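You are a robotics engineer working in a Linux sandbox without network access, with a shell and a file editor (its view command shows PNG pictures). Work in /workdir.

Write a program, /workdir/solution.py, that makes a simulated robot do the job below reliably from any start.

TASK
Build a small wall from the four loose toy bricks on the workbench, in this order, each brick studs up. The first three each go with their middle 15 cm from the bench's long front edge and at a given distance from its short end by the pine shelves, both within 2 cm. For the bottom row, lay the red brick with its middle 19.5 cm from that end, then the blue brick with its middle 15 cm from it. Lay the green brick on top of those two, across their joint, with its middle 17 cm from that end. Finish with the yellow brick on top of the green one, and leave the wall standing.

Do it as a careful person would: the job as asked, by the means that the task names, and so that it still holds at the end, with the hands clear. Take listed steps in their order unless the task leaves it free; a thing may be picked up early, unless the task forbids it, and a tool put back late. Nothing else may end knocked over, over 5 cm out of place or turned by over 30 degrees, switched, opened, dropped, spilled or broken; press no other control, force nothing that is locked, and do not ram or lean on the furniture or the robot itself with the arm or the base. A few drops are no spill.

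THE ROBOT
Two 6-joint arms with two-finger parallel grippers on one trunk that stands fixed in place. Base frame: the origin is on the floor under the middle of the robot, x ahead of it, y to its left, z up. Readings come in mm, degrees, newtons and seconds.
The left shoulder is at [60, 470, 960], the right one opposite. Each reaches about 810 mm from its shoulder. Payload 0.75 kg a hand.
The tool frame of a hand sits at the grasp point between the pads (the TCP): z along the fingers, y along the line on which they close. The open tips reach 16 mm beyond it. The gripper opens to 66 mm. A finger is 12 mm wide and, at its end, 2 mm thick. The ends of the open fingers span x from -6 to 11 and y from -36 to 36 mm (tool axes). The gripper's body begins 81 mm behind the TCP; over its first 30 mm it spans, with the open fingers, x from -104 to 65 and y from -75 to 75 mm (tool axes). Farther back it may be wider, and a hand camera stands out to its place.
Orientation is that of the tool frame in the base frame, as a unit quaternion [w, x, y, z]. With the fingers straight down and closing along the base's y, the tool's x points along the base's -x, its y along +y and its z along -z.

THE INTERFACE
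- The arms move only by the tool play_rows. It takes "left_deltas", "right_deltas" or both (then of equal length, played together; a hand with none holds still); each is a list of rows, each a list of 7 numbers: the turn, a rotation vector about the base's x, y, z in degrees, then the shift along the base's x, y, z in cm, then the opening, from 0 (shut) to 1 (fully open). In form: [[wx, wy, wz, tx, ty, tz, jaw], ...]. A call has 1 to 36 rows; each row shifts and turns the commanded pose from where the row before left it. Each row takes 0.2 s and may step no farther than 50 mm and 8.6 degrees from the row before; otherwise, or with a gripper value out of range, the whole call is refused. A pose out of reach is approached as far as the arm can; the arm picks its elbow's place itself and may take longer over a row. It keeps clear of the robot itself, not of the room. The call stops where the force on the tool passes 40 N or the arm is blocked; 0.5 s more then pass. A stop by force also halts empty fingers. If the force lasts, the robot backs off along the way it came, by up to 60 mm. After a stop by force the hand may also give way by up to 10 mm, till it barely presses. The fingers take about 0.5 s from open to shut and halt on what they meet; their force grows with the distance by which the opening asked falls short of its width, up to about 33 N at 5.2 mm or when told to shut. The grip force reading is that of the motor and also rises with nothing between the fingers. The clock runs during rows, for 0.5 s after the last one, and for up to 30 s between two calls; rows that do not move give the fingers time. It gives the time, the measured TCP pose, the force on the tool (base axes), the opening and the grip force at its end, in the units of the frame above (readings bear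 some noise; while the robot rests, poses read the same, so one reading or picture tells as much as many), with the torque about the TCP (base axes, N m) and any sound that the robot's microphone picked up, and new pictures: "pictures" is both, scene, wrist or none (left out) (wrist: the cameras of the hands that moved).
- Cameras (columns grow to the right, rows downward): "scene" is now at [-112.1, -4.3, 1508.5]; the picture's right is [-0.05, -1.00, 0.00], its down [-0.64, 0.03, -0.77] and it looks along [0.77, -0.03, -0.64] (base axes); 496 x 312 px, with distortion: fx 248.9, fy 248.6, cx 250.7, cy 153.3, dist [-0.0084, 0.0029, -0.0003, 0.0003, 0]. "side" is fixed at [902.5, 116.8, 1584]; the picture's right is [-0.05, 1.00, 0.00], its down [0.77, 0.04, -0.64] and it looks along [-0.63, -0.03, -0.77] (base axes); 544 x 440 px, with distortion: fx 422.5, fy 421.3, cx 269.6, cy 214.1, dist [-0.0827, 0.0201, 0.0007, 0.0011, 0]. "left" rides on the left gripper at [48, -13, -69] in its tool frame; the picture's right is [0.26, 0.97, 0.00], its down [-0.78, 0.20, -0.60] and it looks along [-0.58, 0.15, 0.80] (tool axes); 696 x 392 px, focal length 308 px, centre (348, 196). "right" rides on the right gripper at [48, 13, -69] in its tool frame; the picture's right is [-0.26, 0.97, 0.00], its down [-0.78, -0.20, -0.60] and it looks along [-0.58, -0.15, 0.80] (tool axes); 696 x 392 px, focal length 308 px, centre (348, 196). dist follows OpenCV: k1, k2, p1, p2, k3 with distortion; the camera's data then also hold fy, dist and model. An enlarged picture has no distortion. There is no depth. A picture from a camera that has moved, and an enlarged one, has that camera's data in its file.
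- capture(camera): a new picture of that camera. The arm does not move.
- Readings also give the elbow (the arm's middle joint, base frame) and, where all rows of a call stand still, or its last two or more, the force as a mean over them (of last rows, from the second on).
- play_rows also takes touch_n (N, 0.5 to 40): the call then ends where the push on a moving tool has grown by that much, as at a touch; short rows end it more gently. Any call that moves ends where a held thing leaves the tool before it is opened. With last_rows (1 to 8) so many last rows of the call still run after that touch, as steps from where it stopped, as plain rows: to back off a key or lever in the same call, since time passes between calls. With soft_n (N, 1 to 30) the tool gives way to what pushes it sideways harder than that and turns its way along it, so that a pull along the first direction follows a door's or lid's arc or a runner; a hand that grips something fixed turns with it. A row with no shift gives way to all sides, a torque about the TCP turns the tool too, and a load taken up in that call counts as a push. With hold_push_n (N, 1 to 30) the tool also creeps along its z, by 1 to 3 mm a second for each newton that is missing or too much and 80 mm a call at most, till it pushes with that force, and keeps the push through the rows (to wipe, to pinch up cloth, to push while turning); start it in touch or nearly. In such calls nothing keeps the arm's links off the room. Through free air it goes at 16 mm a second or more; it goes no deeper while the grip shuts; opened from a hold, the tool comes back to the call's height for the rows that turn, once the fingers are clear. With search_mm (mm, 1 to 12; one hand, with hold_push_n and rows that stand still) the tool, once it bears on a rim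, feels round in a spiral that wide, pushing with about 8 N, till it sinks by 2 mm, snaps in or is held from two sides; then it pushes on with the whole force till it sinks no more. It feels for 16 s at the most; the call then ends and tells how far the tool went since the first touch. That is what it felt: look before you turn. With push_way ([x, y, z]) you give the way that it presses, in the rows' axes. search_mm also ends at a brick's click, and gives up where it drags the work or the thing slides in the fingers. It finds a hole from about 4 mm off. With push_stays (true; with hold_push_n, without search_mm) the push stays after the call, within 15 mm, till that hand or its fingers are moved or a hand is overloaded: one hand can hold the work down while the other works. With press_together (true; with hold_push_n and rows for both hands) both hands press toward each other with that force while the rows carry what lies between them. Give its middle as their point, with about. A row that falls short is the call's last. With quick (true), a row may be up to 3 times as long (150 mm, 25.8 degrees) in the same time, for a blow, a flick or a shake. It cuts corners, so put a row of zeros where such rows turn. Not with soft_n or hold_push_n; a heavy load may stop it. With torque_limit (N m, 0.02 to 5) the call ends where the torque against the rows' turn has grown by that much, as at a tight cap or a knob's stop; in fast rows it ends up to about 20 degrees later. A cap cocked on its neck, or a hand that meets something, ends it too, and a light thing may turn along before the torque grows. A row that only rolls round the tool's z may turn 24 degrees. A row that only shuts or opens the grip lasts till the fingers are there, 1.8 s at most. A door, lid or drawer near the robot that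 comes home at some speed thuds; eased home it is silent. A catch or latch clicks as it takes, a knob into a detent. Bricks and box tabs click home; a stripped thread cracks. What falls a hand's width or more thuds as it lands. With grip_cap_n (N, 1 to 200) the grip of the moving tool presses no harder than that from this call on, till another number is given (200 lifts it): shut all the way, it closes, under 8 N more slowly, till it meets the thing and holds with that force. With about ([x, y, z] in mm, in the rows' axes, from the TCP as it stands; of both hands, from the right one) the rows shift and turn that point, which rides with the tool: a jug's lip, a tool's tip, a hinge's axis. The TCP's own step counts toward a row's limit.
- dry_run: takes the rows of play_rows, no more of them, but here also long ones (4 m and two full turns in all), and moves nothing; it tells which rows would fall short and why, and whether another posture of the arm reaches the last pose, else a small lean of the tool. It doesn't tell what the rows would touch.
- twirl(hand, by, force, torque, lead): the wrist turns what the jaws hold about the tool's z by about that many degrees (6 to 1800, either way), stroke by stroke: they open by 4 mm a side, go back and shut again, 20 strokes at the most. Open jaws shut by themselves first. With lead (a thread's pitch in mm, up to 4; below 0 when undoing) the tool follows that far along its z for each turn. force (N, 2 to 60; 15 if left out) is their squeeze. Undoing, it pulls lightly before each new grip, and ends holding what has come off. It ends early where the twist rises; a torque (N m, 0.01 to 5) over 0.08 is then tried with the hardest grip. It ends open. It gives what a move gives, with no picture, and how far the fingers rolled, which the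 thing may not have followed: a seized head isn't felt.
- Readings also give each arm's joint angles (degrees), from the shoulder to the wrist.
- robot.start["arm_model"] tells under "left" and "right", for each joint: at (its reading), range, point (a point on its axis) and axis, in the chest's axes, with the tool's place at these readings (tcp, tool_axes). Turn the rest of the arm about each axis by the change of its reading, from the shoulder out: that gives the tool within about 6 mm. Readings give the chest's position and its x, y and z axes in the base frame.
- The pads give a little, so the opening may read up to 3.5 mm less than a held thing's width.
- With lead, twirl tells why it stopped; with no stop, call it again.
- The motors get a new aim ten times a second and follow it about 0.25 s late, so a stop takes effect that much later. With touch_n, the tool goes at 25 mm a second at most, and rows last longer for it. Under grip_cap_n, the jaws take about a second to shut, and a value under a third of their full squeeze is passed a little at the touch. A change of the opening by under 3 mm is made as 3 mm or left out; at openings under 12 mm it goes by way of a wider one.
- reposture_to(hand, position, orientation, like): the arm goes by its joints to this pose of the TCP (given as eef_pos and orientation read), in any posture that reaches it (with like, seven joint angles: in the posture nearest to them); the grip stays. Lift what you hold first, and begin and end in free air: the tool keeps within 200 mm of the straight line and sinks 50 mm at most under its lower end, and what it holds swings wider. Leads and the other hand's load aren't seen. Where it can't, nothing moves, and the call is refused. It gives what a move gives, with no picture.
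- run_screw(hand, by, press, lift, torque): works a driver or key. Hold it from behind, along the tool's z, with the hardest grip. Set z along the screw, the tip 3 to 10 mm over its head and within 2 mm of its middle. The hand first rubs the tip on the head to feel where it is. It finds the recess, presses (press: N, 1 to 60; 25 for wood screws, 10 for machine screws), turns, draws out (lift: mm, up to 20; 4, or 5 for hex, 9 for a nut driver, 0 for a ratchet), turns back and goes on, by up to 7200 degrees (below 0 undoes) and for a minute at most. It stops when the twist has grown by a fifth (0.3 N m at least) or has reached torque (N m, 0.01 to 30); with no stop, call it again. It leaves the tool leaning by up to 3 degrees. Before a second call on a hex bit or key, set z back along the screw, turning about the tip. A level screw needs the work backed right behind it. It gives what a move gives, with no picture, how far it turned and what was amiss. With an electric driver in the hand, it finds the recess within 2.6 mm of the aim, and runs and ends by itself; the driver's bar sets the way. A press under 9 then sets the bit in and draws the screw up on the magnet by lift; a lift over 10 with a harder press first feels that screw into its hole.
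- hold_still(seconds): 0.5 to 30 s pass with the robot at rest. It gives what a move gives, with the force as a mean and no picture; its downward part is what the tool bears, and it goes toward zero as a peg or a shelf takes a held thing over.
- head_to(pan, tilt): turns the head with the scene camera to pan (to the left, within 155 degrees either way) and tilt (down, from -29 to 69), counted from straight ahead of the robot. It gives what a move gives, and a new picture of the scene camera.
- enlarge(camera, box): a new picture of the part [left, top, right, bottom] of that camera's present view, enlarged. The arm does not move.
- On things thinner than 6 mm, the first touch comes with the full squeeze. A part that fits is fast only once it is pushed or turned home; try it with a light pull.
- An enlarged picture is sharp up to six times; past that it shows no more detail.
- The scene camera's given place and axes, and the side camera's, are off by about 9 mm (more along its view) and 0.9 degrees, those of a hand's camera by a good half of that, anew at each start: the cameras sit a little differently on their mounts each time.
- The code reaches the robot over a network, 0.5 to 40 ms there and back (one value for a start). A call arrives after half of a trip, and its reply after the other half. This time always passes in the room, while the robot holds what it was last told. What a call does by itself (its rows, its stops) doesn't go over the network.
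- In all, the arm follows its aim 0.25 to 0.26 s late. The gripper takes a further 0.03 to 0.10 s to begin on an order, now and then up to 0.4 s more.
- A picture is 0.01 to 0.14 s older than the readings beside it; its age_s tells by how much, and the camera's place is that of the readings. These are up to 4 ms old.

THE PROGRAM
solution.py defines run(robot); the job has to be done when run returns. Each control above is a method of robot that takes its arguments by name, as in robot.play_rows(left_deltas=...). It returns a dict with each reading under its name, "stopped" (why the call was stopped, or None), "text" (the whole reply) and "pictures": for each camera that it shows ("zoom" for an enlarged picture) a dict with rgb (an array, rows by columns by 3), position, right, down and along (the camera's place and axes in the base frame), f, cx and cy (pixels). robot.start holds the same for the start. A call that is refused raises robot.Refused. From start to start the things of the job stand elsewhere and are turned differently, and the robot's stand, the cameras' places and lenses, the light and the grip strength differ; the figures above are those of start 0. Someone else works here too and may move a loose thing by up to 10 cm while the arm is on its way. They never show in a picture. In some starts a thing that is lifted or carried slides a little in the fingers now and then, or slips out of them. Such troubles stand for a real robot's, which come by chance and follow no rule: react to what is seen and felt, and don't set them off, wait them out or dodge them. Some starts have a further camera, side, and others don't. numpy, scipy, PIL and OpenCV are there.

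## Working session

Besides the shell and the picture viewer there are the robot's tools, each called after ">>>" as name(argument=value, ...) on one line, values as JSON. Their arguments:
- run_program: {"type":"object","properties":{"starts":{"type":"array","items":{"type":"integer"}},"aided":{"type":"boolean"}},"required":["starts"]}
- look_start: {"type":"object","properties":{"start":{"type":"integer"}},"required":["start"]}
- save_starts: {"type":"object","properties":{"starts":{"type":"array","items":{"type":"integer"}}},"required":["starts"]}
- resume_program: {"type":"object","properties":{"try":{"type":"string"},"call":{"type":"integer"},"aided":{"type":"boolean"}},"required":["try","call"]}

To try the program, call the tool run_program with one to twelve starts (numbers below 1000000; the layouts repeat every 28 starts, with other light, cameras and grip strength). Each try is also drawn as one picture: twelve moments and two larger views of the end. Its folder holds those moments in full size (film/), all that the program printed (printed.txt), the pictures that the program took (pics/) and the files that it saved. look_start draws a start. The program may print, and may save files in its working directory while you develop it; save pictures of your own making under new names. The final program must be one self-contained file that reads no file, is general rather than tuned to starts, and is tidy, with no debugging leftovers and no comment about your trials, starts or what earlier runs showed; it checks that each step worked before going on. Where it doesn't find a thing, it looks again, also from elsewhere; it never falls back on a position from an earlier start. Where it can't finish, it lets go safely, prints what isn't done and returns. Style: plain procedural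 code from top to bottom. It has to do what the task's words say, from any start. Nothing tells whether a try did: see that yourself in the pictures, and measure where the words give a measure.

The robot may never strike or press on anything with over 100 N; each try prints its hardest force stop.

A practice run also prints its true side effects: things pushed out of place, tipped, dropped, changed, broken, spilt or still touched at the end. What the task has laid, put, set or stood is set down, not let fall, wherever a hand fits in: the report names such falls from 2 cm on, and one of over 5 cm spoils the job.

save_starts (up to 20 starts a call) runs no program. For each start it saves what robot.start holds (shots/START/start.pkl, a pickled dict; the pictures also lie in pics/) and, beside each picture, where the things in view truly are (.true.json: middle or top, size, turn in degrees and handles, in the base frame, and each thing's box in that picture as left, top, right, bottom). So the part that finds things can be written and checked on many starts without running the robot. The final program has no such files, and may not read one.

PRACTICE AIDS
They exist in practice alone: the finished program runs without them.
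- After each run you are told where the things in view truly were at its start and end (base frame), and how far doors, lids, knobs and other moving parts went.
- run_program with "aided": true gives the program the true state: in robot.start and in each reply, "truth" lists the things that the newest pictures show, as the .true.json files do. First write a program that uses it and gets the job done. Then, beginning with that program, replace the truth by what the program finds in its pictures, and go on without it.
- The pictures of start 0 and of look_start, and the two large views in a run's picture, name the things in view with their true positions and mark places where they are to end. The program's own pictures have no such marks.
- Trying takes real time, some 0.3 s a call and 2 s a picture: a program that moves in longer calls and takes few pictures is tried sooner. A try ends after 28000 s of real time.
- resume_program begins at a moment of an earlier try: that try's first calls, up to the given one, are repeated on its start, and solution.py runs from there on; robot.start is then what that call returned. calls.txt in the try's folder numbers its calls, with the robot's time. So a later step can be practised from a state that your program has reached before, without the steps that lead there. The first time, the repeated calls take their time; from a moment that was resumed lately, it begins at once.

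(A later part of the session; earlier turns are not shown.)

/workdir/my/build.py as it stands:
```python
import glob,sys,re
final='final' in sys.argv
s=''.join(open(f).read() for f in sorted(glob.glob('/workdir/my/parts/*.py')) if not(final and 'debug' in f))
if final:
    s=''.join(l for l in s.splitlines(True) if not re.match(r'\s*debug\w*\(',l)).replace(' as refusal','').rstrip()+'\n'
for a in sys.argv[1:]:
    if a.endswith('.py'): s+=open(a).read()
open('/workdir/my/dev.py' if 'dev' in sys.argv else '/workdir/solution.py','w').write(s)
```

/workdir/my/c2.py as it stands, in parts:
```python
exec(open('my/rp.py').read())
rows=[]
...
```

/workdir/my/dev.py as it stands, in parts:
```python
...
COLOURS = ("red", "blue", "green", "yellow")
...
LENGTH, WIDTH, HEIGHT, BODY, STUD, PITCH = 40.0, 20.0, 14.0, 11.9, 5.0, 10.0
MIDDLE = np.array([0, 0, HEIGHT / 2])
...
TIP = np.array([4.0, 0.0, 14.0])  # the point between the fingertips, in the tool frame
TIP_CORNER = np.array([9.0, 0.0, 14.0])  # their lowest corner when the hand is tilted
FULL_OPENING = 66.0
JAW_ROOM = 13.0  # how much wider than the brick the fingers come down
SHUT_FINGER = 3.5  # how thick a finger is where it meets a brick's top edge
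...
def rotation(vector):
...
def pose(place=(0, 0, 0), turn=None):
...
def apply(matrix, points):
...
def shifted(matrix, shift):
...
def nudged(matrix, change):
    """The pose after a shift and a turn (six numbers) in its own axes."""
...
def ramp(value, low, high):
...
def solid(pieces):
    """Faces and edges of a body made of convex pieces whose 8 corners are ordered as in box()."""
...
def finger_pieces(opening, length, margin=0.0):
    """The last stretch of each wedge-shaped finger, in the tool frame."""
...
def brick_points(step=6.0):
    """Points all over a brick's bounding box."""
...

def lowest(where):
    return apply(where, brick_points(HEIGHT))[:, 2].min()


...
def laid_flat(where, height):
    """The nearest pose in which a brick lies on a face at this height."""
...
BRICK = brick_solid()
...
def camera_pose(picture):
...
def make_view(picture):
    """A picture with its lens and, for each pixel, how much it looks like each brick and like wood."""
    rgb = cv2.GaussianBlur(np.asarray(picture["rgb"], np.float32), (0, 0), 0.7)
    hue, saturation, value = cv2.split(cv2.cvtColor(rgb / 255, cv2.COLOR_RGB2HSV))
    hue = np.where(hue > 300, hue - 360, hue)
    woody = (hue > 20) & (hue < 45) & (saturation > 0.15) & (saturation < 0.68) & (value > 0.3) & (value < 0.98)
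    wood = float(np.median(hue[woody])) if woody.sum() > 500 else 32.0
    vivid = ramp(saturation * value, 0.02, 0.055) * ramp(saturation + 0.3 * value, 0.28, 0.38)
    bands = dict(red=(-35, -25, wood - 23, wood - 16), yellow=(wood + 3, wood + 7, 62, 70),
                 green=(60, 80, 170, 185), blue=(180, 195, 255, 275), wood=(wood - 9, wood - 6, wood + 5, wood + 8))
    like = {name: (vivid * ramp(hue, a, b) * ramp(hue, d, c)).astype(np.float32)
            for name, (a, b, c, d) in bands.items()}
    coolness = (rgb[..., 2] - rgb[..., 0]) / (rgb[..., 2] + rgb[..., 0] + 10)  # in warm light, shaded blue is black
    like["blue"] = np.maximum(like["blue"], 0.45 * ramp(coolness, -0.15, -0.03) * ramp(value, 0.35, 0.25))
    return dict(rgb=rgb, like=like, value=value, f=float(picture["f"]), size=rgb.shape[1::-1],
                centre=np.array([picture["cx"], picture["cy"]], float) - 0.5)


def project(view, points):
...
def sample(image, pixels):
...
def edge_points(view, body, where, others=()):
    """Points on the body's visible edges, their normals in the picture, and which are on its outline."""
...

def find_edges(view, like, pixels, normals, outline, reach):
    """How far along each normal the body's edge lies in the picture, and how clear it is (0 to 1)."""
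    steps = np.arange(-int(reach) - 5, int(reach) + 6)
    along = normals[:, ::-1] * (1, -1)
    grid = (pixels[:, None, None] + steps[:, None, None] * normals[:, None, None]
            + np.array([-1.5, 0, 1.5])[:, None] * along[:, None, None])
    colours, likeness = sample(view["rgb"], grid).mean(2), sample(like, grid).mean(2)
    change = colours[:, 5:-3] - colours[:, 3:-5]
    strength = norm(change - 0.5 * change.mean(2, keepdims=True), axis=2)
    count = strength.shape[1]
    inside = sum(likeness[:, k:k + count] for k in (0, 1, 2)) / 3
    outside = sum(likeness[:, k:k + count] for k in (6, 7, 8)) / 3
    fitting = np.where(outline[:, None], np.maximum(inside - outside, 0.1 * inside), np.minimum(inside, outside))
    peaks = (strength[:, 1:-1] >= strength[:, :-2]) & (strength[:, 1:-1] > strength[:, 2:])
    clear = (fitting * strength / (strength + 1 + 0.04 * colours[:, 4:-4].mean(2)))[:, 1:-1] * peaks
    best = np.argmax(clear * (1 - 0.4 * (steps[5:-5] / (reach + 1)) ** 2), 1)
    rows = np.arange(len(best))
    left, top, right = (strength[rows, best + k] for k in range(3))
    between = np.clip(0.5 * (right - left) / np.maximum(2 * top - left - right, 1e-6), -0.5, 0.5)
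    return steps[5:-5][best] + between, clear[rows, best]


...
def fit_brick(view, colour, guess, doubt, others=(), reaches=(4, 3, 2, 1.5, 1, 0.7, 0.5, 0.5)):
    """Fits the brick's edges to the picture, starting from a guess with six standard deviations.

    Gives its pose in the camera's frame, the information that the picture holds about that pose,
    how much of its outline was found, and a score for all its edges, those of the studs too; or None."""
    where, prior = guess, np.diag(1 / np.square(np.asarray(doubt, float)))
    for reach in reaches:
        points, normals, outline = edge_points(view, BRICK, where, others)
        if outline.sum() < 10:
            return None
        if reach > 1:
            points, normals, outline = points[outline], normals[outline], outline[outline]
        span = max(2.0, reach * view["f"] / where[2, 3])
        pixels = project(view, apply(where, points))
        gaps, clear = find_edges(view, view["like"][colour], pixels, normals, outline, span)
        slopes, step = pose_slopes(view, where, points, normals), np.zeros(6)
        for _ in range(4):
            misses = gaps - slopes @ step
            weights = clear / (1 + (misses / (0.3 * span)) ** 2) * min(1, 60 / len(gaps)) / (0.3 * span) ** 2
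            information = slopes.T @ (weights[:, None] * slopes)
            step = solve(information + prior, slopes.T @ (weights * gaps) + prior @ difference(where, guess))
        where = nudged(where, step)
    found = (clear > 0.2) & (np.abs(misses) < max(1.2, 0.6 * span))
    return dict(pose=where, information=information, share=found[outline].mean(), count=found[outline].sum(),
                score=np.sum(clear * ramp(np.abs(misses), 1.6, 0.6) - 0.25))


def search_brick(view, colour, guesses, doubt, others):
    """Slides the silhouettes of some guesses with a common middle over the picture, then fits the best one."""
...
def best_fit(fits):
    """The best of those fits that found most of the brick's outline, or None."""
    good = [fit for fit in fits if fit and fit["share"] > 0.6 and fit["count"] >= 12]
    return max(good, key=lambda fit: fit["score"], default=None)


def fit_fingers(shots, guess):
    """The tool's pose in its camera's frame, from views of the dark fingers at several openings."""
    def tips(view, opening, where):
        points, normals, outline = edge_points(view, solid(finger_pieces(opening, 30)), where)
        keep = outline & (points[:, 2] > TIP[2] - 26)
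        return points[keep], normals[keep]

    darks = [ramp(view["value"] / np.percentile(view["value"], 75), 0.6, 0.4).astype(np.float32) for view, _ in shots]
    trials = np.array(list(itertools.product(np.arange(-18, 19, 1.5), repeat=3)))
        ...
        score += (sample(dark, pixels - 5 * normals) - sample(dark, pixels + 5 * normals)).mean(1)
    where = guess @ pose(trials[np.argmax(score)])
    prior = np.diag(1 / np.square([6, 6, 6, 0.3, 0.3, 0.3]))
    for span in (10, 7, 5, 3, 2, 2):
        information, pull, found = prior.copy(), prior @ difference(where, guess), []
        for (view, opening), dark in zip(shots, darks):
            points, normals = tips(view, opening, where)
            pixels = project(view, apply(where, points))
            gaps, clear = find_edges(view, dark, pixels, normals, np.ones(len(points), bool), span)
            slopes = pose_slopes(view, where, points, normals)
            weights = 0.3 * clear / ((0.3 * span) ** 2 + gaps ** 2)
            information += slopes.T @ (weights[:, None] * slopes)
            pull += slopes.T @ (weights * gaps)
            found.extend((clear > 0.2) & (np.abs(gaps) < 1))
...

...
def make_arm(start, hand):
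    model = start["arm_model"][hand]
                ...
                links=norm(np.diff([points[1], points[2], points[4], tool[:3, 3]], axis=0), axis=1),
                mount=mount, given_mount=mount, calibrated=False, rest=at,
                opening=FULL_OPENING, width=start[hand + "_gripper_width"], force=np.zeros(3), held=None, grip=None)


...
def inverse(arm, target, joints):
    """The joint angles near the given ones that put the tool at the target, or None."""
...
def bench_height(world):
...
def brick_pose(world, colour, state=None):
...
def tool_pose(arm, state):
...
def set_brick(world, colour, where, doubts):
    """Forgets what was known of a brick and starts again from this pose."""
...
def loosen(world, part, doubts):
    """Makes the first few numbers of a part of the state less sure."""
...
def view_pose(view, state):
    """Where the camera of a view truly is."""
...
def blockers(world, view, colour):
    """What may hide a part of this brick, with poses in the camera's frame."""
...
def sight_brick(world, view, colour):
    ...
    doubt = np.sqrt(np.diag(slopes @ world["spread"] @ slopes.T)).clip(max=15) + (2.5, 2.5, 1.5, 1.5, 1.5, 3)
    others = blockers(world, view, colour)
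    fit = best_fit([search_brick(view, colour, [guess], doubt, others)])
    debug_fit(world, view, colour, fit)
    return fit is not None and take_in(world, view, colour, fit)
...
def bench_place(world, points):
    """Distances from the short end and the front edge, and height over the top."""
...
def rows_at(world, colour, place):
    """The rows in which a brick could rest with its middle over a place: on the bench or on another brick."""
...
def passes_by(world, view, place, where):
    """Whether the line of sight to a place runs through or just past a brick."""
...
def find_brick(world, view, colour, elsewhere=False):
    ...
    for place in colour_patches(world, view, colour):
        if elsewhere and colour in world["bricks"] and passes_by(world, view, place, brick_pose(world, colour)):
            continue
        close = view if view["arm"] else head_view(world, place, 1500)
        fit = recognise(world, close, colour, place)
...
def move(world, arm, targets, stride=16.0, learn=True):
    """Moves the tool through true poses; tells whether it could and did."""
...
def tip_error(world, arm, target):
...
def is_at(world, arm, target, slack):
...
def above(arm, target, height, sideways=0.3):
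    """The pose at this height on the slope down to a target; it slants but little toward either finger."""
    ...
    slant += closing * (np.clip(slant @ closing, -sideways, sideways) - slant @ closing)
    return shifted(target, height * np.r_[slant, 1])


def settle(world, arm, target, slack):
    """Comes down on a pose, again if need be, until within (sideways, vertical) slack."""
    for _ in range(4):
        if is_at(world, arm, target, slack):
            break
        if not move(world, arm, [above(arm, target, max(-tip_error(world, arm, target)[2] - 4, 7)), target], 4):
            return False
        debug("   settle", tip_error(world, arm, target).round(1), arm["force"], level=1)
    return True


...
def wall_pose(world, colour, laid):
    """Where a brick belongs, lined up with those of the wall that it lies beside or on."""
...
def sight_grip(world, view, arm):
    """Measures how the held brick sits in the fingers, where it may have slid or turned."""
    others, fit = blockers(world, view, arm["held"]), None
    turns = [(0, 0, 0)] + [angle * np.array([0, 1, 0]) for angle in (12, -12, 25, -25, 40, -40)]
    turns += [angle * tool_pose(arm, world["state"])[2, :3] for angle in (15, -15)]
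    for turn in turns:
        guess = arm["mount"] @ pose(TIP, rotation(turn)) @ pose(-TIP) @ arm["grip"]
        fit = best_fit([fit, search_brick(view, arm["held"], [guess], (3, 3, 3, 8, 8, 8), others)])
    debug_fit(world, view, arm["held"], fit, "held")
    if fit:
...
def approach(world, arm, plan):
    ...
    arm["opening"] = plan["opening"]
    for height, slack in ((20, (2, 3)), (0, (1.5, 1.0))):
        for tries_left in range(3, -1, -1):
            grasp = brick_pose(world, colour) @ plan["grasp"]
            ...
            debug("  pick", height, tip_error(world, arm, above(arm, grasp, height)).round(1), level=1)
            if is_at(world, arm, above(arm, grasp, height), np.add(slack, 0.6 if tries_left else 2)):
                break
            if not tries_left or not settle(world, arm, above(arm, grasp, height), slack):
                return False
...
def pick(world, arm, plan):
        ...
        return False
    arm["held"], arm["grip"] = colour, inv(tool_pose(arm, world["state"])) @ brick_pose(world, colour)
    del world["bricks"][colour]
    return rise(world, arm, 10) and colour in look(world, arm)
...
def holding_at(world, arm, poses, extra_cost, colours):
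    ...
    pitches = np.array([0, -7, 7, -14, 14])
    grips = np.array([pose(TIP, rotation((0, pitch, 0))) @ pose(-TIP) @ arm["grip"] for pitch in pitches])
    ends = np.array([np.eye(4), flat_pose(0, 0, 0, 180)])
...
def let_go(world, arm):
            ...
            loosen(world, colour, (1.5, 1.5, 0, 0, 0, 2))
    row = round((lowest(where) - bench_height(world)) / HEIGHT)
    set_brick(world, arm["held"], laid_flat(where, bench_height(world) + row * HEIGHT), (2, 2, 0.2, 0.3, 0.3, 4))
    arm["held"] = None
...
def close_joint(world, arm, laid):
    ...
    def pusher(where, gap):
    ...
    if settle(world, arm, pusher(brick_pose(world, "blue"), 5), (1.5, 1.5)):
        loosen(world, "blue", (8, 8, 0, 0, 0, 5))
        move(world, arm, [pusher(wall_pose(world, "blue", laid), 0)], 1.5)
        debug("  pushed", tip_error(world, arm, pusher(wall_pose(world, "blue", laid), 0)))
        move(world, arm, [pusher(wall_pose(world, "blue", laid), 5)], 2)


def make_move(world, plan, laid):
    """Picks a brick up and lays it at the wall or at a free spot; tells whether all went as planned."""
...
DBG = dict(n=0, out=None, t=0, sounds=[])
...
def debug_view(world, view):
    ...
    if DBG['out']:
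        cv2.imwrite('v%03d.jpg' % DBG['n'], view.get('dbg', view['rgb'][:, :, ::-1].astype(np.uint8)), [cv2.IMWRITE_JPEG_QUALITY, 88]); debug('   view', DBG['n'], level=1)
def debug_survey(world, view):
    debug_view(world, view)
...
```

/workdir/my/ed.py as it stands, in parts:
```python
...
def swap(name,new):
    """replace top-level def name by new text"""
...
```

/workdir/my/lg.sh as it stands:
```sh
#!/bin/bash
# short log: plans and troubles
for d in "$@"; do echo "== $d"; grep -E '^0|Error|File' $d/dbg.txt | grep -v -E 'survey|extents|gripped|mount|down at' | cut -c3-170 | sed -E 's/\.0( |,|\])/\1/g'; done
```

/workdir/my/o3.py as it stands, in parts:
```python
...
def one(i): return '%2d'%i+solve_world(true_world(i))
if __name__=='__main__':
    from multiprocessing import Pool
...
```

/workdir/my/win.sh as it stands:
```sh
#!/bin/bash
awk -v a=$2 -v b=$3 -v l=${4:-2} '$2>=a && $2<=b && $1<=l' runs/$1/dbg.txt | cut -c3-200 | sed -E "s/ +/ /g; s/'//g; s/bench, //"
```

View /workdir/my/t1.png

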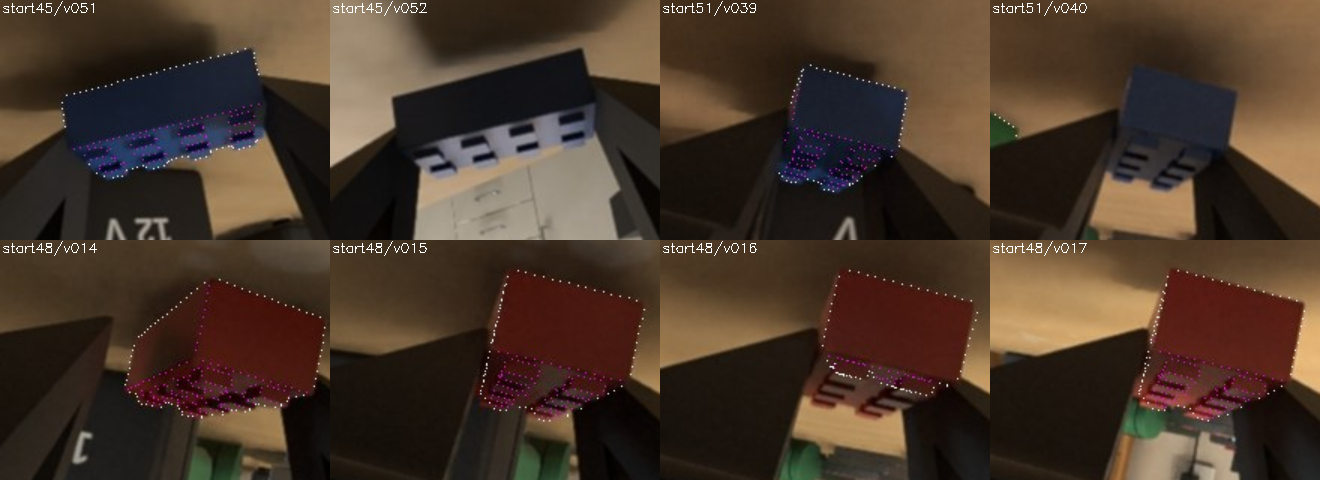

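```bash
cd /workdir && cat > my/mkcases.py <<'E'
exec(open('my/rp.py').read())
import re
def cases_of(d):
    raw=sorted(glob.glob(d+'/pics/*_left.png')+glob.glob(d+'/pics/*_right.png'))
    small=lambda f: cv2.resize(cv2.imread(f),(87,49),interpolation=cv2.INTER_AREA).astype(np.float32)
    S=np.array([small(f) for f in raw]); ws={int(f[-7:-4]):pickle.load(open(f,'rb')) for f in sorted(glob.glob(d+'/w*.pkl'))}
    out=[]; pend=[]; moved=set(); last=-1
    for line in open(d+'/dbg.txt'):
        m=re.search(r'fit (sight|held) (\w+) (.*)',line)
        if m: pend.append(m.groups())
        if ' survey ' in line: moved=set()
        m=re.search(r'   view (\d+)',line)
        if not m: continue
        n=int(m.group(1)); P,pend=pend,[]; f=d+'/v%03d.jpg'%n
        if cv2.imread(f).shape[:2]!=(392,696) or not [k for k in ws if k>n] or not [k for k in ws if k<n]: continue
        e=np.abs(S-small(f)).mean((1,2,3)); e[:last+1]=99; k=int(np.argmin(e))
        if e[k]>3: continue
        last=k; hand='left' if 'left' in raw[k] else 'right'; w0=ws[max(k for k in ws if k<n)]; w1=ws[min(k for k in ws if k>n)]
        arm=dict([a for a in w1['arms'] if a['hand']==hand][0]); p=json.load(open(raw[k][:-4]+'.json'))
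        arm['joints']=inverse(arm,camera_pose(p)@arm['given_mount'],arm['joints'])
        if arm['joints'] is None: continue
        held=[c for t,c,_ in P if t=='held']; moved|=set(held); back=inv(tool_pose(arm,w1['state'])@inv(arm['mount']))
        poses={}
        for t,c,_ in P:
            if t=='held': poses[c]=arm['mount']@arm['grip']; continue
            same=c in w0['bricks'] and c in w1['bricks'] and np.allclose(w0['bricks'][c],w1['bricks'][c])
            w=w1 if (same or c in moved) else w0
            if c in w['bricks']: poses[c]=back@brick_pose(w,c)
        # finger opening from the picture
        v=cv2.imread(raw[k]).max(2)/255.; vv=dict(f=p['f'],centre=np.array([p['cx'],p['cy']])-.5,size=(696,392)); dark=cv2.GaussianBlur(ramp(v/np.percentile(v,75),.6,.4).astype(np.float32),(0,0),1); sc=[]
        for o in range(0,67):
            pts,nr,ol=FP.setdefault((d,hand,o),None) or FP.__setitem__((d,hand,o),edge_points(vv,solid(finger_pieces(o,30)),arm['mount'])) or FP[(d,hand,o)]
            px=project(vv,apply(arm['mount'],pts[ol])); sc.append((sample(dark,px-3*nr[ol])-sample(dark,px+3*nr[ol])).mean())
        width=int(np.argmax(sc))
        for t,c,res in P:
            if c not in poses: continue
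            others=[(BRICK,q) for o,q in poses.items() if o!=c]+[(solid(finger_pieces(width-1,66,.7)),arm['mount'])]
            if edge_points(vv,BRICK,poses[c],others)[2].sum()<22: continue
            out.append(dict(file=raw[k],n=n,colour=c,held=t=='held',guess=poses[c],others=[q for o,q in poses.items() if o!=c],width=width,mount=arm['mount'],old=res,up=back[:3,2]))
    return out
FP={}
if __name__=='__main__':
    from multiprocessing import Pool
    ds=sys.argv[2:]; R=Pool().map(cases_of,ds)
    for d,r in zip(ds,R): print(d[5:],len(r),sum(c['held'] for c in r),sum(c['old']=='None' for c in r),end=' | ')
    pickle.dump(sum(R,[]),open(sys.argv[1],'wb'))
E
time python3 my/mkcases.py my/cases.pkl runs/008_start{0,8,16} runs/010_start{1,10,22} runs/017_* runs/007_start5
```

```text
multiprocessing.pool.RemoteTraceback: 
"""
Traceback (most recent call last):
  File "/workdir/my/mkcases.py", line 20, in cases_of
    arm['joints']=inverse(arm,camera_pose(p)@arm['given_mount'],arm['joints'])
                                             ~~~^^^^^^^^^^^^^^^
KeyError: 'given_mount'
"""

The above exception was the direct cause of the following exception:

Traceback (most recent call last):
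  File "/workdir/my/mkcases.py", line 44, in <module>
    ds=sys.argv[2:]; R=Pool().map(cases_of,ds)
                       ~~~~~~~~~~^^^^^^^^^^^^^
KeyError: 'given_mount'

real	0m19.971s
user	0m34.269s
sys	0m1.106s
```

```bash
cd /workdir && sed -i "s/@arm\['given_mount'\],/@make_arm(R0.start,hand)['given_mount'],/" my/mkcases.py && export OMP_NUM_THREADS=1 OPENBLAS_NUM_THREADS=1 && time python3 my/mkcases.py my/cases.pkl runs/008_start{0,8,16} runs/010_start{1,10,22} runs/017_* runs/007_start5 2>&1 | tail -3
```

```text
008_start0 0 0 0 | 008_start8 0 0 0 | 008_start16 0 0 0 | 010_start1 80 12 1 | 010_start10 119 19 6 | 010_start22 103 16 5 | 017_start42 173 0 57 | 017_start45 135 20 5 | 017_start46 96 22 2 | 017_start48 116 14 8 | 017_start51 91 17 3 | 017_start54 83 15 7 | 007_start5 0 0 0 | 
real	0m29.594s
user	0m54.485s
sys	0m2.072s
```

```bash
cd /workdir && cat > my/ev.py <<'E'
exec(open(__import__('sys').argv[1]).read()); import sys
def debug(*a,**k): pass
C=pickle.load(open(sys.argv[2] if len(sys.argv)>2 else 'my/cases.pkl','rb'))
import json
def load(c):
    p=json.load(open(c['file'][:-4]+'.json')); p['rgb']=cv2.imread(c['file'])[:,:,::-1]; v=make_view(p)
    return v,[(BRICK,q) for q in c['others']]+[(solid(finger_pieces(c['width']-1,66,.7)),c['mount'])]
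def held_old(v,c,grip,others):
    fit=None; up=inv(c['mount'])[:3,:3]@c['up']
    for turn in [(0,0,0)]+[a*np.array([0,1,0]) for a in (12,-12,25,-25,40,-40)]+[a*up for a in (15,-15)]:
        fit=best_fit([fit,search_brick(v,c['colour'],[c['mount']@pose(TIP,rotation(turn))@pose(-TIP)@grip],(3,3,3,8,8,8),others)])
    return fit
def held(v,c,grip,others):
    if 'fit_held' in globals(): return fit_held(v,c['colour'],c['mount'],grip,others)
    return held_old(v,c,grip,others)
def sight(v,c,g,others):
    D=(4,4,2,2,2,4)
    return track_brick(v,c['colour'],g,D,others) if 'track_brick' in globals() else best_fit([search_brick(v,c['colour'],[g],D,others)])
def dev(a,b): return np.abs(apply(a,brick_points(14))-apply(b,brick_points(14))).max() if a is not None and b is not None else np.nan
def one(i):
    c=C[i]; v,others=load(c); rng=np.random.default_rng(i); P=lambda f: f and f['pose']; neg=None
    if c['held']:
        grip=inv(c['mount'])@c['guess']; f=held(v,c,grip,others)
        g=pose(TIP+rng.normal(0,2.5,3)*(1,0,1),rotation((0,rng.normal(0,12),0)))@pose(-TIP)@grip; f2=held(v,c,g,others)
    else:
        f=sight(v,c,c['guess'],others); f2=sight(v,c,nudged(f['pose'] if f else c['guess'],rng.normal(0,1,6)*(2.5,2.5,.7,.5,.5,3)),others)
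        a=rng.uniform(0,7); neg=sight(v,c,nudged(c['guess'],np.r_[rng.uniform(45,80)*np.array([np.cos(a),np.sin(a)]),0,0,0,0]),others)
    return dict(f=f,d=dev(P(f),c['guess']),f2=f2,d2=dev(P(f),P(f2)),neg=neg)
if __name__=='__main__':
    from multiprocessing import Pool
    cv2.setNumThreads(1)
    I=[i for i,c in enumerate(C) if c['held'] or c['old']=='None' or i%3==0]
    R=dict(zip(I,Pool().map(one,I,8))); pickle.dump(R,open('my/ev.pkl','wb'))
    for h in (True,False):
      for col in COLOURS:
        r=[R[i] for i in I if C[i]['held']==h and C[i]['colour']==col]; d=np.array([x['d'] for x in r]); d2=np.array([x['d2'] for x in r])
        print('held' if h else 'lying',col,len(r),'lost',np.isnan(d).sum(),'lost2',sum(x['f2'] is None for x in r),'dev',np.nanpercentile(d,[50,90,100]),'dev2',np.nanpercentile(d2,[50,90,100]),'>3:',(d2>3).sum(),'share',np.percentile([x['f']['share']*100 for x in r if x['f']],[2,10,50]).round(),'false',sum(x['neg'] is not None for x in r))
E
cp my/dev.py my/dev_old.py; export OMP_NUM_THREADS=1 OPENBLAS_NUM_THREADS=1; time python3 my/ev.py my/dev_old.py
```

```text
held red 44 lost 0 lost2 0 dev [ 0.2 15.8 16.2] dev2 [0.1 1.  7.3] >3: 2 share [70. 74. 91.] false 0
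held blue 39 lost 2 lost2 1 dev [0.1 0.3 0.4] dev2 [0.  0.1 0.3] >3: 0 share [85. 89. 97.] false 0
held green 28 lost 0 lost2 0 dev [0.1 0.6 2.4] dev2 [0.1 0.1 0.2] >3: 0 share [ 85.  87. 100.] false 0
held yellow 24 lost 0 lost2 0 dev [0.2 0.4 2.3] dev2 [0.  0.1 0.2] >3: 0 share [80. 88. 99.] false 0
lying red 110 lost 38 lost2 38 dev [ 1.1  3.6 15.5] dev2 [0.2 1.2 6.7] >3: 2 share [75. 86. 97.] false 1
lying blue 67 lost 11 lost2 10 dev [ 1.5  4.1 10.1] dev2 [0.1 1.5 2.2] >3: 0 share [ 78.  87. 100.] false 0
lying green 112 lost 33 lost2 33 dev [ 0.6  2.  13.9] dev2 [0.1 0.9 4.7] >3: 1 share [71. 83. 89.] false 0
lying yellow 50 lost 12 lost2 14 dev [ 1.1  2.  13.7] dev2 [0.3 1.7 4.7] >3: 2 share [70. 87. 98.] false 0
real	1m57.216s
user	3m48.271s
sys	0m0.515s
```

```bash
cd /workdir && cp -r my/parts my/parts_v2 && python3 - <<'E'
import sys; sys.path.insert(0,'my'); from ed import *
sub("red=(-35, -25, wood - 23, wood - 16)","red=(-35, -25, 0.38 * wood, 0.66 * wood)")
sub("0.45 * ramp(coolness, -0.15, -0.03) * ramp(value, 0.35, 0.25))","0.45 * ramp(coolness, -0.17, -0.05) * ramp(value, 0.8, 0.6))")
sub('''def find_edges(view, like, pixels, normals, outline, reach):
    """How far along each normal the body's edge lies in the picture, and how clear it is (0 to 1)."""''',
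'''def find_edges(view, like, pixels, normals, outline, reach, plain=0.1):
    """How far along each normal the body's edge lies in the picture, how clear it is, and its colour's likeness.

    Glossy faces mirror the bench, so an edge without the body's colour still counts for the plain share."""''')
sub("""    fitting = np.where(outline[:, None], np.maximum(inside - outside, 0.1 * inside), np.minimum(inside, outside))
""","""    fitting = np.where(outline[:, None], np.maximum((plain + (1 - plain) * inside) * (1 - outside), 0.1 * inside),
                       plain + (1 - plain) * np.minimum(inside, outside))
""")
sub("    return steps[5:-5][best] + between, clear[rows, best]","    return steps[5:-5][best] + between, clear[rows, best], (inside - outside)[rows, best]")
sub("""        gaps, clear = find_edges(view, view["like"][colour], pixels, normals, outline, span)""","""        gaps, clear, tint = find_edges(view, view["like"][colour], pixels, normals, outline, span, 0.3 if reach > 1 else 0.55)""")
sub("gaps, clear = find_edges(view, dark,","gaps, clear, _ = find_edges(view, dark,")
sub("""                score=np.sum(clear""","""                tint=tint[outline].mean(), score=np.sum(clear""")
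sub("""fit["share"] > 0.6 and fit["count"] >= 12]""","""fit["share"] > 0.65 and fit["count"] >= 12 and fit["tint"] > 0.12]""")
sub('''def fit_fingers(shots, guess):''','''def track_brick(view, colour, guess, doubt, others):
    """The best fit of a brick near a guess, going by its colour or by its edges alone; or None."""
    return best_fit([search_brick(view, colour, [guess], doubt, others), fit_brick(view, colour, guess, doubt, others)])


def fit_held(view, colour, mount, grip, others):
    """The best fit of a brick that sat in the fingers with this grip and may have slid or swung since."""
    closing = np.abs(grip[1, :3])
    doubt = np.r_[3 - 2 * closing, 2.5 + 5.5 * closing]
    same = best_fit([fit_brick(view, colour, mount @ grip, doubt, others, (1.5, 1, 0.7, 0.5, 0.5))])
    swung = [search_brick(view, colour, [mount @ pitched(grip, angle)], doubt, others) for angle in range(-60, 61, 12)]
    return best_fit([same and dict(same, score=1.2 * same["score"] + 3)] + swung)


def fit_fingers(shots, guess):''')
sub('''def lowest(where):''','''def pitched(grip, angle):
    """A held brick's pose in the tool frame after it has swung about the line between the fingertips."""
    return pose(TIP, rotation((0, angle, 0))) @ pose(-TIP) @ grip


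def squared(grip):
    """A brick's pose in the tool frame once the shutting fingers have centred it and turned it flat against them."""
    across = grip[:3, np.argmax(np.abs(grip[1, :3]))]
    turn = rotation(np.degrees(np.arcsin(np.cross(across, (0, np.sign(across[1]), 0)))))
    return pose(apply(grip, MIDDLE) * (1, 0, 1), turn @ grip[:3, :3]) @ pose(-MIDDLE)


def lowest(where):''')
sub("np.array([pose(TIP, rotation((0, pitch, 0))) @ pose(-TIP) @ arm[\"grip\"] for pitch in pitches])","np.array([pitched(arm[\"grip\"], pitch) for pitch in pitches])")
sub("""colour, inv(tool_pose(arm, world["state"])) @ brick_pose(world, colour)
""","""colour, squared(inv(tool_pose(arm, world["state"])) @ brick_pose(world, colour))
""")
sub("""    others = blockers(world, view, colour)
    fit = best_fit([search_brick(view, colour, [guess], doubt, others)])
""","""    fit = track_brick(view, colour, guess, doubt, blockers(world, view, colour))
""")
sub("""    others, fit = blockers(world, view, arm["held"]), None
    turns = [(0, 0, 0)] + [angle * np.array([0, 1, 0]) for angle in (12, -12, 25, -25, 40, -40)]
    turns += [angle * tool_pose(arm, world["state"])[2, :3] for angle in (15, -15)]
    for turn in turns:
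        guess = arm["mount"] @ pose(TIP, rotation(turn)) @ pose(-TIP) @ arm["grip"]
        fit = best_fit([fit, search_brick(view, arm["held"], [guess], (3, 3, 3, 8, 8, 8), others)])
""","""    fit = fit_held(view, arm["held"], arm["mount"], arm["grip"], blockers(world, view, arm["held"]))
""")
E
python3 my/build.py dev; sed -i "s/'false',sum/'tint',np.percentile([x['f'].get('tint',0)*100 for x in r if x['f']],[0,5,50]).round(),'false',sum/" my/ev.py; export OMP_NUM_THREADS=1 OPENBLAS_NUM_THREADS=1; time python3 my/ev.py my/dev.py
```

```text
held red 44 lost 0 lost2 0 dev [ 0.2 15.9 15.9] dev2 [0.1 0.2 0.5] >3: 0 share [80. 85. 96.] tint [69. 73. 88.] false 0
held blue 39 lost 0 lost2 1 dev [0.1 0.3 0.5] dev2 [0.1 0.1 0.2] >3: 0 share [88. 90. 99.] tint [35. 59. 86.] false 0
held green 28 lost 0 lost2 0 dev [0.1 0.6 2.4] dev2 [0.1 0.1 0.1] >3: 0 share [ 99. 100. 100.] tint [75. 77. 96.] false 0
held yellow 24 lost 0 lost2 0 dev [0.1 0.4 2.3] dev2 [0.  0.1 0.2] >3: 0 share [85. 95. 99.] tint [51. 54. 82.] false 0
lying red 110 lost 3 lost2 4 dev [ 0.8  2.7 16. ] dev2 [0.1 0.7 5.4] >3: 1 share [ 86.  94. 100.] tint [69. 88. 94.] false 0
lying blue 67 lost 6 lost2 6 dev [ 1.5  5.1 10.1] dev2 [0.1 1.3 2.2] >3: 0 share [ 85.  90. 100.] tint [59. 69. 93.] false 0
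lying green 112 lost 0 lost2 1 dev [ 0.6  2.9 14.9] dev2 [0.1 1.  4.8] >3: 2 share [83. 89. 98.] tint [23. 28. 80.] false 0
lying yellow 50 lost 1 lost2 1 dev [ 1.2  1.9 13.6] dev2 [0.2 1.6 8.6] >3: 3 share [85. 91. 98.] tint [19. 34. 89.] false 0
real	3m7.121s
user	6m8.125s
sys	0m1.773s
```

```bash
cd /workdir && cat > my/evshow.py <<'E'
import sys; sys.argv=['','my/dev.py']+sys.argv[1:]
exec(open('my/ev.py').read().split("if __name__")[0])
R=pickle.load(open('my/ev.pkl','rb')); ims=[]; seen=set()
for i,r in R.items():
    c=C[i]; key=(c['file'][:16],c['colour'],c['held'],r['f'] is None)
    if (r['f'] is None or r['d']>7 or r['d2']>3 or r['neg']) and key not in seen:
        seen.add(key); v,o=load(c); im=v['rgb'][:,:,::-1].astype(np.uint8).copy(); m=project(v,apply(c['guess'],MIDDLE))
        for P,col in ((c['guess'],(255,255,0)),(r['f'] and r['f']['pose'],(255,255,255))):
            if P is None: continue
            p,n,ol=edge_points(v,BRICK,P,o)
            for x in project(v,apply(P,p[ol])): im[int(round(x[1])),int(round(x[0]))]=col
        s=min(2,c['guess'][2,3]/110); im=cv2.warpAffine(im,np.array([[s,0,100-s*m[0]],[0,s,70-s*m[1]]]),(200,140)); cv2.putText(im,'%s v%d %s %.0f %.0f'%(c['file'][14:16],c['n'],c['colour'][0],r['d'],r['d2']),(2,12),0,.4,(255,255,255)); ims.append(im)
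ims=ims[:24]
while len(ims)%6: ims.append(0*ims[0])
cv2.imwrite('my/t1.png',np.vstack([np.hstack(ims[i:i+6]) for i in range(0,len(ims),6)]))
E
rm -f my/t1.png; python3 my/evshow.py
```

```text
(no output)
```

View /workdir/my/t1.png

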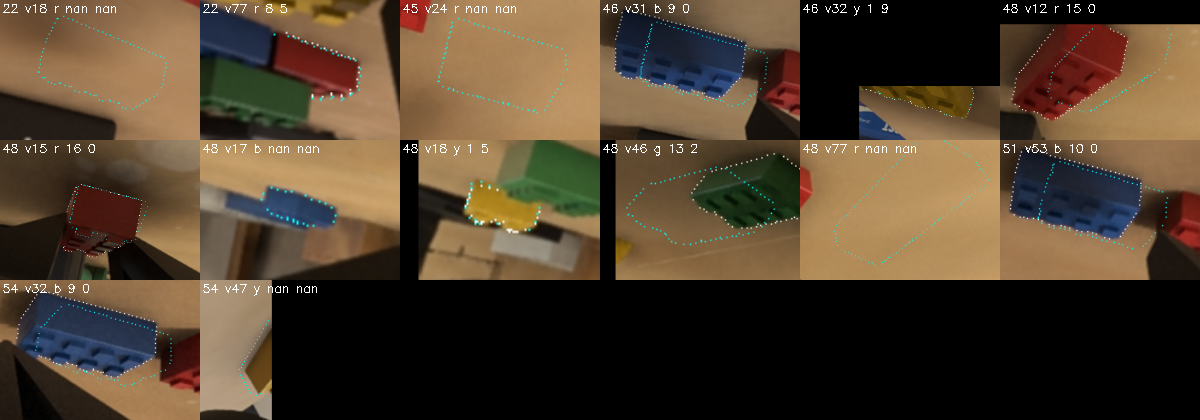

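```bash
cd /workdir && for s in 45 46 51 54; do grep -B12 -A30 pushed runs/017_start$s/dbg.txt | grep -E 'pushed|survey|down at' | sed -E 's/bench \[[^]]*\] //; s/ +/ /g' | cut -c3-90; done; my/win.sh 017_start54 95 130 1 | cut -c1-90; my/win.sh 017_start45 355 385 1 | cut -c1-90
```

```text
258.0 pushed [ 1.3 -1. 1.8 -0.2 -0.2 -0.1]
265.8 survey 71 r [195.4 152.7 -0.1] 0/0 b [150.7 159.3 0. ] -2/0 g [247.6 48.2 -0. ] 12
129.0 pushed [ 0.9 -1. 1.7 -0.2 -0.4 -0.2]
136.3 survey 37 r [194.7 152.5 -0. ] 0/0 b [151. 157.8 0. ] -2/0 g [356. 54. -0.] -67/0 
216.2 pushed [ 1.5 -1.1 1.6 -0.2 -0.5 0.1]
223.7 survey 59 r [194.3 151.9 -0. ] 0/0 b [150.7 155.6 -0. ] -2/0 g [311.9 104.5 0. ] 1
128.8 pushed [-1. 0.2 0.8 -0.2 -0.3 -0.1]
136.1 survey 37 r [197.1 153. -0. ] -0/0 b [151.6 160.1 0. ] -2/0 g [279.7 57.5 0. ] -84
 96.7 settle [ 1.2 0.2 0.7 0. -0.1 0.1] [-24.4 24.6 -1.3]
 96.7 view 27
 96.7 pick 0 [1.2 0.3 0.7 0. 0. 0.1]
 98.7 gripped 39.0
100.4 grip change [-0.9 -1.9 0.1 -0.3 0. -0.1] width 39.0
100.4 view 28
104.2 grip change [ 0.1 -0.3 -0.2 0. -0.2 0.5] width 39.0
104.2 view 29
104.2 lay [ 5.4 -4.8 2. -0.8 -0.5 -0.2]
107.5 settle [ 1.7 -2. 1.1 -0.3 -0.2 0. ] [-12.7 11.4 2.6]
109.8 settle [ 0.1 -0.1 0.1 -0.2 0.1 0.2] [-13.1 13.7 2.8]
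109.8 grip change [-0. 0.2 0.1 -0.1 0.1 -0.2] width 39.0
109.8 view 30
109.8 lay [ 0.2 -0.1 -0.1 -0.1 0. 0.4]
112.1 down 2.1 gap 2.1 [-12.4 14.5 1.7]
113.5 down 0.1 gap 0.9 [-14.4 13.9 1.1]
114.8 down -1.9 gap 0.9 [-14.2 13.5 3.3]
114.8 down at [ 0.4 -2.5 0.9 -0.4 -0.1 0.2]
118.4 view 31
123.8 settle [ 0.3 0.9 0. -0.1 -0.1 0. ] [-12.5 14.3 1. ]
123.8 view 32
126.2 settle [-0.9 -1.2 0.8 0. 0.1 -0.2] [-11.8 13.5 2.7]
128.8 pushed [-1. 0.2 0.8 -0.2 -0.3 -0.1]
355.7 view 96
355.7 pick 20 [ 8.6 -5.1 -23.1 0.3 -0.6 -0.1]
358.8 settle [-0.6 1. 0.1 0.3 0.1 -0.3] [-16.4 20.5 0.1]
358.8 view 97
358.8 pick 20 [-0.6 1. 0.3 0.3 0.1 -0.2]
358.8 pick 0 [ 4.1 -3.3 -19.7 0.3 0.1 -0.2]
361.4 settle [-2.9 2.3 -1.1 0.3 0. 0.2] [-16.6 20.7 0.3]
363.6 settle [-1.6 3. -2. 0.5 0.2 0.2] [-16.7 22.7 -0.8]
365.5 settle [-1.1 1.9 -1.8 0.2 0.1 0.1] [-16. 21.3 1.1]
367.4 settle [-2.8 2. -0.4 0.5 0.2 0.2] [-16.1 22.7 -1.2]
367.4 view 98
367.4 pick 0 [-2.6 1.8 -0.2 0.5 0.1 0.2]
370.0 settle [-2.8 1.8 -3.8 0.6 0.2 0.1] [-12.1 14.9 0.5]
371.9 settle [-0.7 0.5 -3.5 0.2 0. 0.1] [-15.5 20.4 -0.4]
373.8 settle [-2.9 1. -6. 0.7 0.2 0.1] [-11.3 12.1 1.4]
375.8 settle [-2.1 3. -1.4 0.4 0.1 0. ] [-13. 17.9 -0.2]
375.8 view 99
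375.8 pick 0 [-2.1 3. -1.5 0.4 0.1 0. ]
378.3 settle [ 0.4 2.5 -2. 0.3 0.1 0.2] [-15.2 20.7 0. ]
380.2 settle [-0.8 0.3 -2.9 0.5 -0.1 0. ] [-15.9 20.7 1.2]
382.1 settle [-0.2 0.6 -2.7 0.4 0. -0.1] [-16.7 20.7 -1.3]
384.1 settle [-1.6 1.5 -3.8 0.5 0.2 0.2] [-10.3 12. 2.4]
384.1 view 100
384.1 pick 0 [-1.6 1.4 -3.8 0.5 0.2 0.2]
384.1 MOVE FAILED None 52.8
```

```bash
cd /workdir && python3 - <<'E'
import sys; sys.path.insert(0,'my'); from ed import *
sub("    return shifted(target, height * np.r_[slant, 1])","    return shifted(target, np.r_[max(height - 1, 0) * slant, height])")
swap('settle','''def settle(world, arm, target, slack):
    """Comes down on a pose until within (sideways, vertical) slack, each time from higher up and less strictly."""
    for tries in range(4):
        if is_at(world, arm, target, np.multiply(slack, 0.75 + 0.25 * tries)):
            break
        height = max(-tip_error(world, arm, target)[2] - 4, 6 + 3 * tries)
        if not move(world, arm, [above(arm, target, height), target], 4):
            return False
        debug("   settle", tip_error(world, arm, target).round(1), arm["force"], level=1)
    return True''')
sub("""    for height, slack in ((20, (2, 3)), (0, (1.5, 1.0))):
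        for tries_left in range(3, -1, -1):""","""    for height, slack in ((20, (2.5, 3)), (0, (2, 1.2))):
        for tries in range(4):""")
sub("""np.add(slack, 0.6 if tries_left else 2)):
                break
            if not tries_left or not settle""","""np.add(slack, 0.6 * tries)):
                break
            if tries == 3 or not settle""")
sub("""        if elsewhere and colour in world["bricks"] and passes_by(world, view, place, brick_pose(world, colour)):
            continue
""","""        if view["arm"] and norm(place - view_pose(view, world["state"])[:3, 3]) > HAND_SIGHT:
            continue
        if elsewhere and colour in world["bricks"] and passes_by(world, view, place, brick_pose(world, colour)):
            continue
""")
sub("FULL_OPENING = 66.0\n","HAND_SIGHT = 270.0  # from farther off, a hand's camera can't tell a brick from another thing of its colour\nFULL_OPENING = 66.0\n")
sub("""    row = round((lowest(where) - bench_height(world)) / HEIGHT)
    set_brick(world, arm["held"], laid_flat(where, bench_height(world) + row * HEIGHT), (2, 2, 0.2, 0.3, 0.3, 4))""",
"""    levels = [bench_height(world) + row * HEIGHT for row in rows_at(world, arm["held"], apply(where, MIDDLE))]
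    level = min(levels, key=lambda level: abs(level - lowest(where)))
    set_brick(world, arm["held"], laid_flat(where, level), (2, 2, 0.2, 0.3, 0.3, 4))""")
sub("""        debug("  pushed", tip_error(world, arm, pusher(wall_pose(world, "blue", laid), 0)))
        move(world, arm, [pusher(wall_pose(world, "blue", laid), 5)], 2)
""","""        debug("  pushed", tip_error(world, arm, pusher(wall_pose(world, "blue", laid), 0)))
        debug_truth(world, arm)
        move(world, arm, [pusher(wall_pose(world, "blue", laid), 5)], 2)
        debug_truth(world, arm)
""")
sub("""        loosen(world, "blue", (8, 8, 0, 0, 0, 5))
""","""        debug_truth(world, arm)
        loosen(world, "blue", (8, 8, 0, 0, 0, 5))
""")
sub("def debug_survey(","""def debug_truth(world, arm):
    if 'truth' not in world['robot'].start: return
    t = world['robot'].capture(camera=arm['hand'])['truth']; t = t['things'] if isinstance(t, dict) else t
    debug('TRUTH tip', bench_place(world, apply(tool_pose(arm, world['state']), TIP)), *[(bench_place(world, x['centre']), x['yaw']) for x in t if x['name'] == 'building block'][:2])
def debug_survey(""")
sub("debug('   view', DBG['n'], level=1)","debug('   view', DBG['n'], *(['%s%s' % (c[0], bench_place(world, brick_pose(world, c)[:3, 3])[:2]) for c in world['bricks']] if view['arm'] else []), level=1)")
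E
python3 my/build.py
```

```text
(no output)
```

>>> run_program(starts=[54,48], aided=true)

```text
start 54: the program ran to its end; ended at 236 s after 152 calls; force stops 0; side effects: none; picture: runs/018_start54/film.png
truly, at the start (base frame, mm): building block middle [610.0, 42.0, 867.0], turned -142.0 degrees; building block middle [589.0, -25.0, 867.0], turned -121.0 degrees; building block middle [537.0, 181.0, 867.0], turned -39.0 degrees; building block middle [446.0, 129.0, 867.0], turned -115.0 degrees; wood screw middle [583.0, -166.0, 898.0], slid to 0.0 (shut 0.0, open 15.0); batten with a screw middle [583.0, -166.0, 877.0], turned -135.0 degrees; orange-banded battery pack middle [624.0, -58.0, 885.0], turned -135.0 degrees; cordless driver trigger middle [675.0, -135.0, 885.0], slid to -0.0 (shut 0.0, open 8.0); cordless driver chuck middle [659.0, -211.0, 885.0], turned to 0.0 degrees (shut 0.0, open 360.0); cordless driver middle [674.0, -129.0, 885.0], turned -135.0 degrees
truly, at the end (base frame, mm): building block middle [545.0, 55.0, 867.0], turned -135.0 degrees; bare front strip of the workbench top [1131.0, 679.0, 860.0], turned -135.0 degrees; building block middle [519.0, 22.0, 867.0], turned -137.0 degrees; building block middle [533.0, 38.0, 881.0], turned -135.0 degrees; building block middle [533.0, 37.0, 895.0], turned -135.0 degrees; wood screw middle [583.0, -166.0, 898.0], slid to 0.0 (shut 0.0, open 15.0); batten with a screw middle [583.0, -166.0, 877.0], turned -135.0 degrees; cordless driver chuck middle [659.0, -211.0, 885.0], turned to 0.0 degrees (shut 0.0, open 360.0)
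truly, parts that move: wood screw slides from 0 (shut) to 15 (open) mm: 0 at the start, 0 to 0 on the way, 0 at the end; cordless driver trigger slides from 0 (shut) to 8 (open) mm: -0 at the start, -0 to -0 on the way, -0 at the end; cordless driver chuck turns from 0 (shut) to 360 (open) degrees: 0 at the start, 0 to 0 on the way, 0 at the end; bench drawer marked drivers slides from 0 (shut) to 464 (open) mm: 0 at the start, 0 to 0 on the way, 0 at the end; battery charger drain key slides from 0 (shut) to 3 (open) mm: -0 at the start, -0 to -0 on the way, -0 at the end
red: row 1, 19.5 cm from the end, 15.2 cm from the front
blue: row 1, 15.3 cm from the end, 15.8 cm from the front
green: row 2, 17.5 cm from the end, 15.6 cm from the front
yellow: row 3, 17.4 cm from the end, 15.7 cm from the front

start 48: the program ran to its end; ended at 319 s after 199 calls; force stops 0; side effects: none; picture: runs/018_start48/film.png
truly, at the start (base frame, mm): building block middle [617.0, 21.0, 867.0], turned -79.0 degrees; building block middle [532.0, -50.0, 867.0], turned 112.0 degrees; building block middle [506.0, 133.0, 867.0], turned 56.0 degrees; building block middle [432.0, 11.0, 867.0], turned -119.0 degrees; wood screw middle [583.0, -166.0, 898.0], slid to 0.0 (shut 0.0, open 15.0); batten with a screw middle [583.0, -166.0, 877.0], turned -135.0 degrees; orange-banded battery pack middle [624.0, -58.0, 885.0], turned -135.0 degrees; cordless driver chuck middle [659.0, -211.0, 885.0], turned to 0.0 degrees (shut 0.0, open 360.0); cordless driver trigger middle [675.0, -135.0, 885.0], slid to -0.0 (shut 0.0, open 8.0); cordless driver middle [674.0, -129.0, 885.0], turned -135.0 degrees
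truly, at the end (base frame, mm): building block middle [545.0, 59.0, 867.0], turned -136.0 degrees; bare front strip of the workbench top [1131.0, 679.0, 860.0], turned -135.0 degrees; building block middle [517.0, 25.0, 867.0], turned -137.0 degrees; building block middle [532.0, 40.0, 881.0], turned 45.0 degrees; building block middle [533.0, 39.0, 895.0], turned -135.0 degrees; wood screw middle [583.0, -166.0, 898.0], slid to 0.0 (shut 0.0, open 15.0); batten with a screw middle [583.0, -166.0, 877.0], turned -135.0 degrees; building block middle [545.0, -609.0, 1091.0], turned -139.0 degrees; building block middle [508.0, -648.0, 1091.0], turned -144.0 degrees
truly, parts that move: wood screw slides from 0 (shut) to 15 (open) mm: 0 at the start, 0 to 0 on the way, 0 at the end; cordless driver chuck turns from 0 (shut) to 360 (open) degrees: 0 at the start, 0 to 0 on the way, 0 at the end; cordless driver trigger slides from 0 (shut) to 8 (open) mm: -0 at the start, -0 to -0 on the way, -0 at the end; bench drawer marked drivers slides from 0 (shut) to 464 (open) mm: 0 at the start, 0 to 0 on the way, 0 at the end; battery charger drain key slides from 0 (shut) to 3 (open) mm: -0 at the start, -0 to -0 on the way, -0 at the end
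red: row 1, 19.7 cm from the end, 14.9 cm from the front
blue: row 1, 15.2 cm from the end, 15.3 cm from the front
green: row 2, 17.4 cm from the end, 15.3 cm from the front
yellow: row 3, 17.4 cm from the end, 15.4 cm from the front
```

```bash
cd /workdir && for s in 54 48; do grep -v '^2' runs/018_start$s/dbg.txt | grep -B6 -A2 pushed | sed -E 's/array//g; s/ +/ /g' | cut -c3-130; done; my/lg.sh runs/018_start{48,54} | grep -v PLAN
```

```text
108.5 view 30 g[279.9 57.5] y[178.3 29.5] r[195. 151.5] b[142.5 152.5]
108.5 MOVE FAILED None 45.9
114.1 settle [ 0.5 1.1 -0.5 0.2 0.1 -0.2] [-11.4 13.4 2.3]
114.1 view 31 g[279.9 57.5] y[178.3 29.5] r[195. 151.4] b[142.6 152.4]
116.8 settle [-0.7 -0.3 0.4 0.2 -0.2 -0.1] [-12.9 13.5 2.5]
116.8 TRUTH tip [114.9 152.7 6.6] (([195.8, 154.3, 11.6]), -135.0) (([144.2, 156.4, 11.6]), -135.0)
119.3 pushed [-0.6 -0.6 0.4 0.3 -0.2 0. ]
119.3 TRUTH tip [127.3 151.4 6.6] (([195.8, 154.3, 11.6]), -135.0) (([154.1, 159.2, 11.6]), -137.0)
120.8 TRUTH tip [120.9 150.7 7.2] (([195.8, 154.3, 11.6]), -135.0) (([154.1, 159.2, 11.6]), -137.0)
214.5 MOVE FAILED None 45.6
219.4 settle [ 0.6 1.5 -2.3 0.3 0.1 -0.1] [-7.8 8.6 3. ]
219.4 view 61 g[221.2 68.8] y[ 82.5 103.2] r[196.2 148.2] b[141.3 149.5]
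222.1 settle [ 1.1 -1.8 1. -0.3 -0.2 -0.1] [-15.2 18.9 1.2]
224.4 settle [-0. -0.3 1.2 -0.1 -0. -0.1] [-14.8 19.3 1.3]
224.4 TRUTH tip [113. 149.4 5.8] (([195.3, 153. , 5.9]), -136.0) (([140.9, 153. , 5.9]), -135.0)
227.3 pushed [ 1.2 -0.3 2.3 -0.1 -0.4 -0.1]
227.3 TRUTH tip [125.8 147.2 4.7] (([195.3, 153. , 5.9]), -136.0) (([151.4, 156.7, 5.9]), -137.0)
229.1 TRUTH tip [121.3 149.1 9.6] (([195.3, 153. , 5.9]), -136.0) (([151.4, 156.7, 5.9]), -137.0)
== runs/018_start48
224.4 TRUTH tip [113.  149.4   5.8] (array([195.3, 153. ,   5.9]), -136.0) (array([140.9, 153. ,   5.9]), -135.0)
227.3   pushed [ 1.2 -0.3  2.3 -0.1 -0.4 -0.1]
227.3 TRUTH tip [125.8 147.2   4.7] (array([195.3, 153. ,   5.9]), -136.0) (array([151.4, 156.7,   5.9]), -137.0)
229.1 TRUTH tip [121.3 149.1   9.6] (array([195.3, 153. ,   5.9]), -136.0) (array([151.4, 156.7,   5.9]), -137.0)
318.4 cpu 76
== runs/018_start54
116.8 TRUTH tip [114.9 152.7   6.6] (array([195.8, 154.3,  11.6]), -135.0) (array([144.2, 156.4,  11.6]), -135.0)
119.3   pushed [-0.6 -0.6  0.4  0.3 -0.2  0. ]
119.3 TRUTH tip [127.3 151.4   6.6] (array([195.8, 154.3,  11.6]), -135.0) (array([154.1, 159.2,  11.6]), -137.0)
120.8 TRUTH tip [120.9 150.7   7.2] (array([195.8, 154.3,  11.6]), -135.0) (array([154.1, 159.2,  11.6]), -137.0)
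235.6 cpu 60
```

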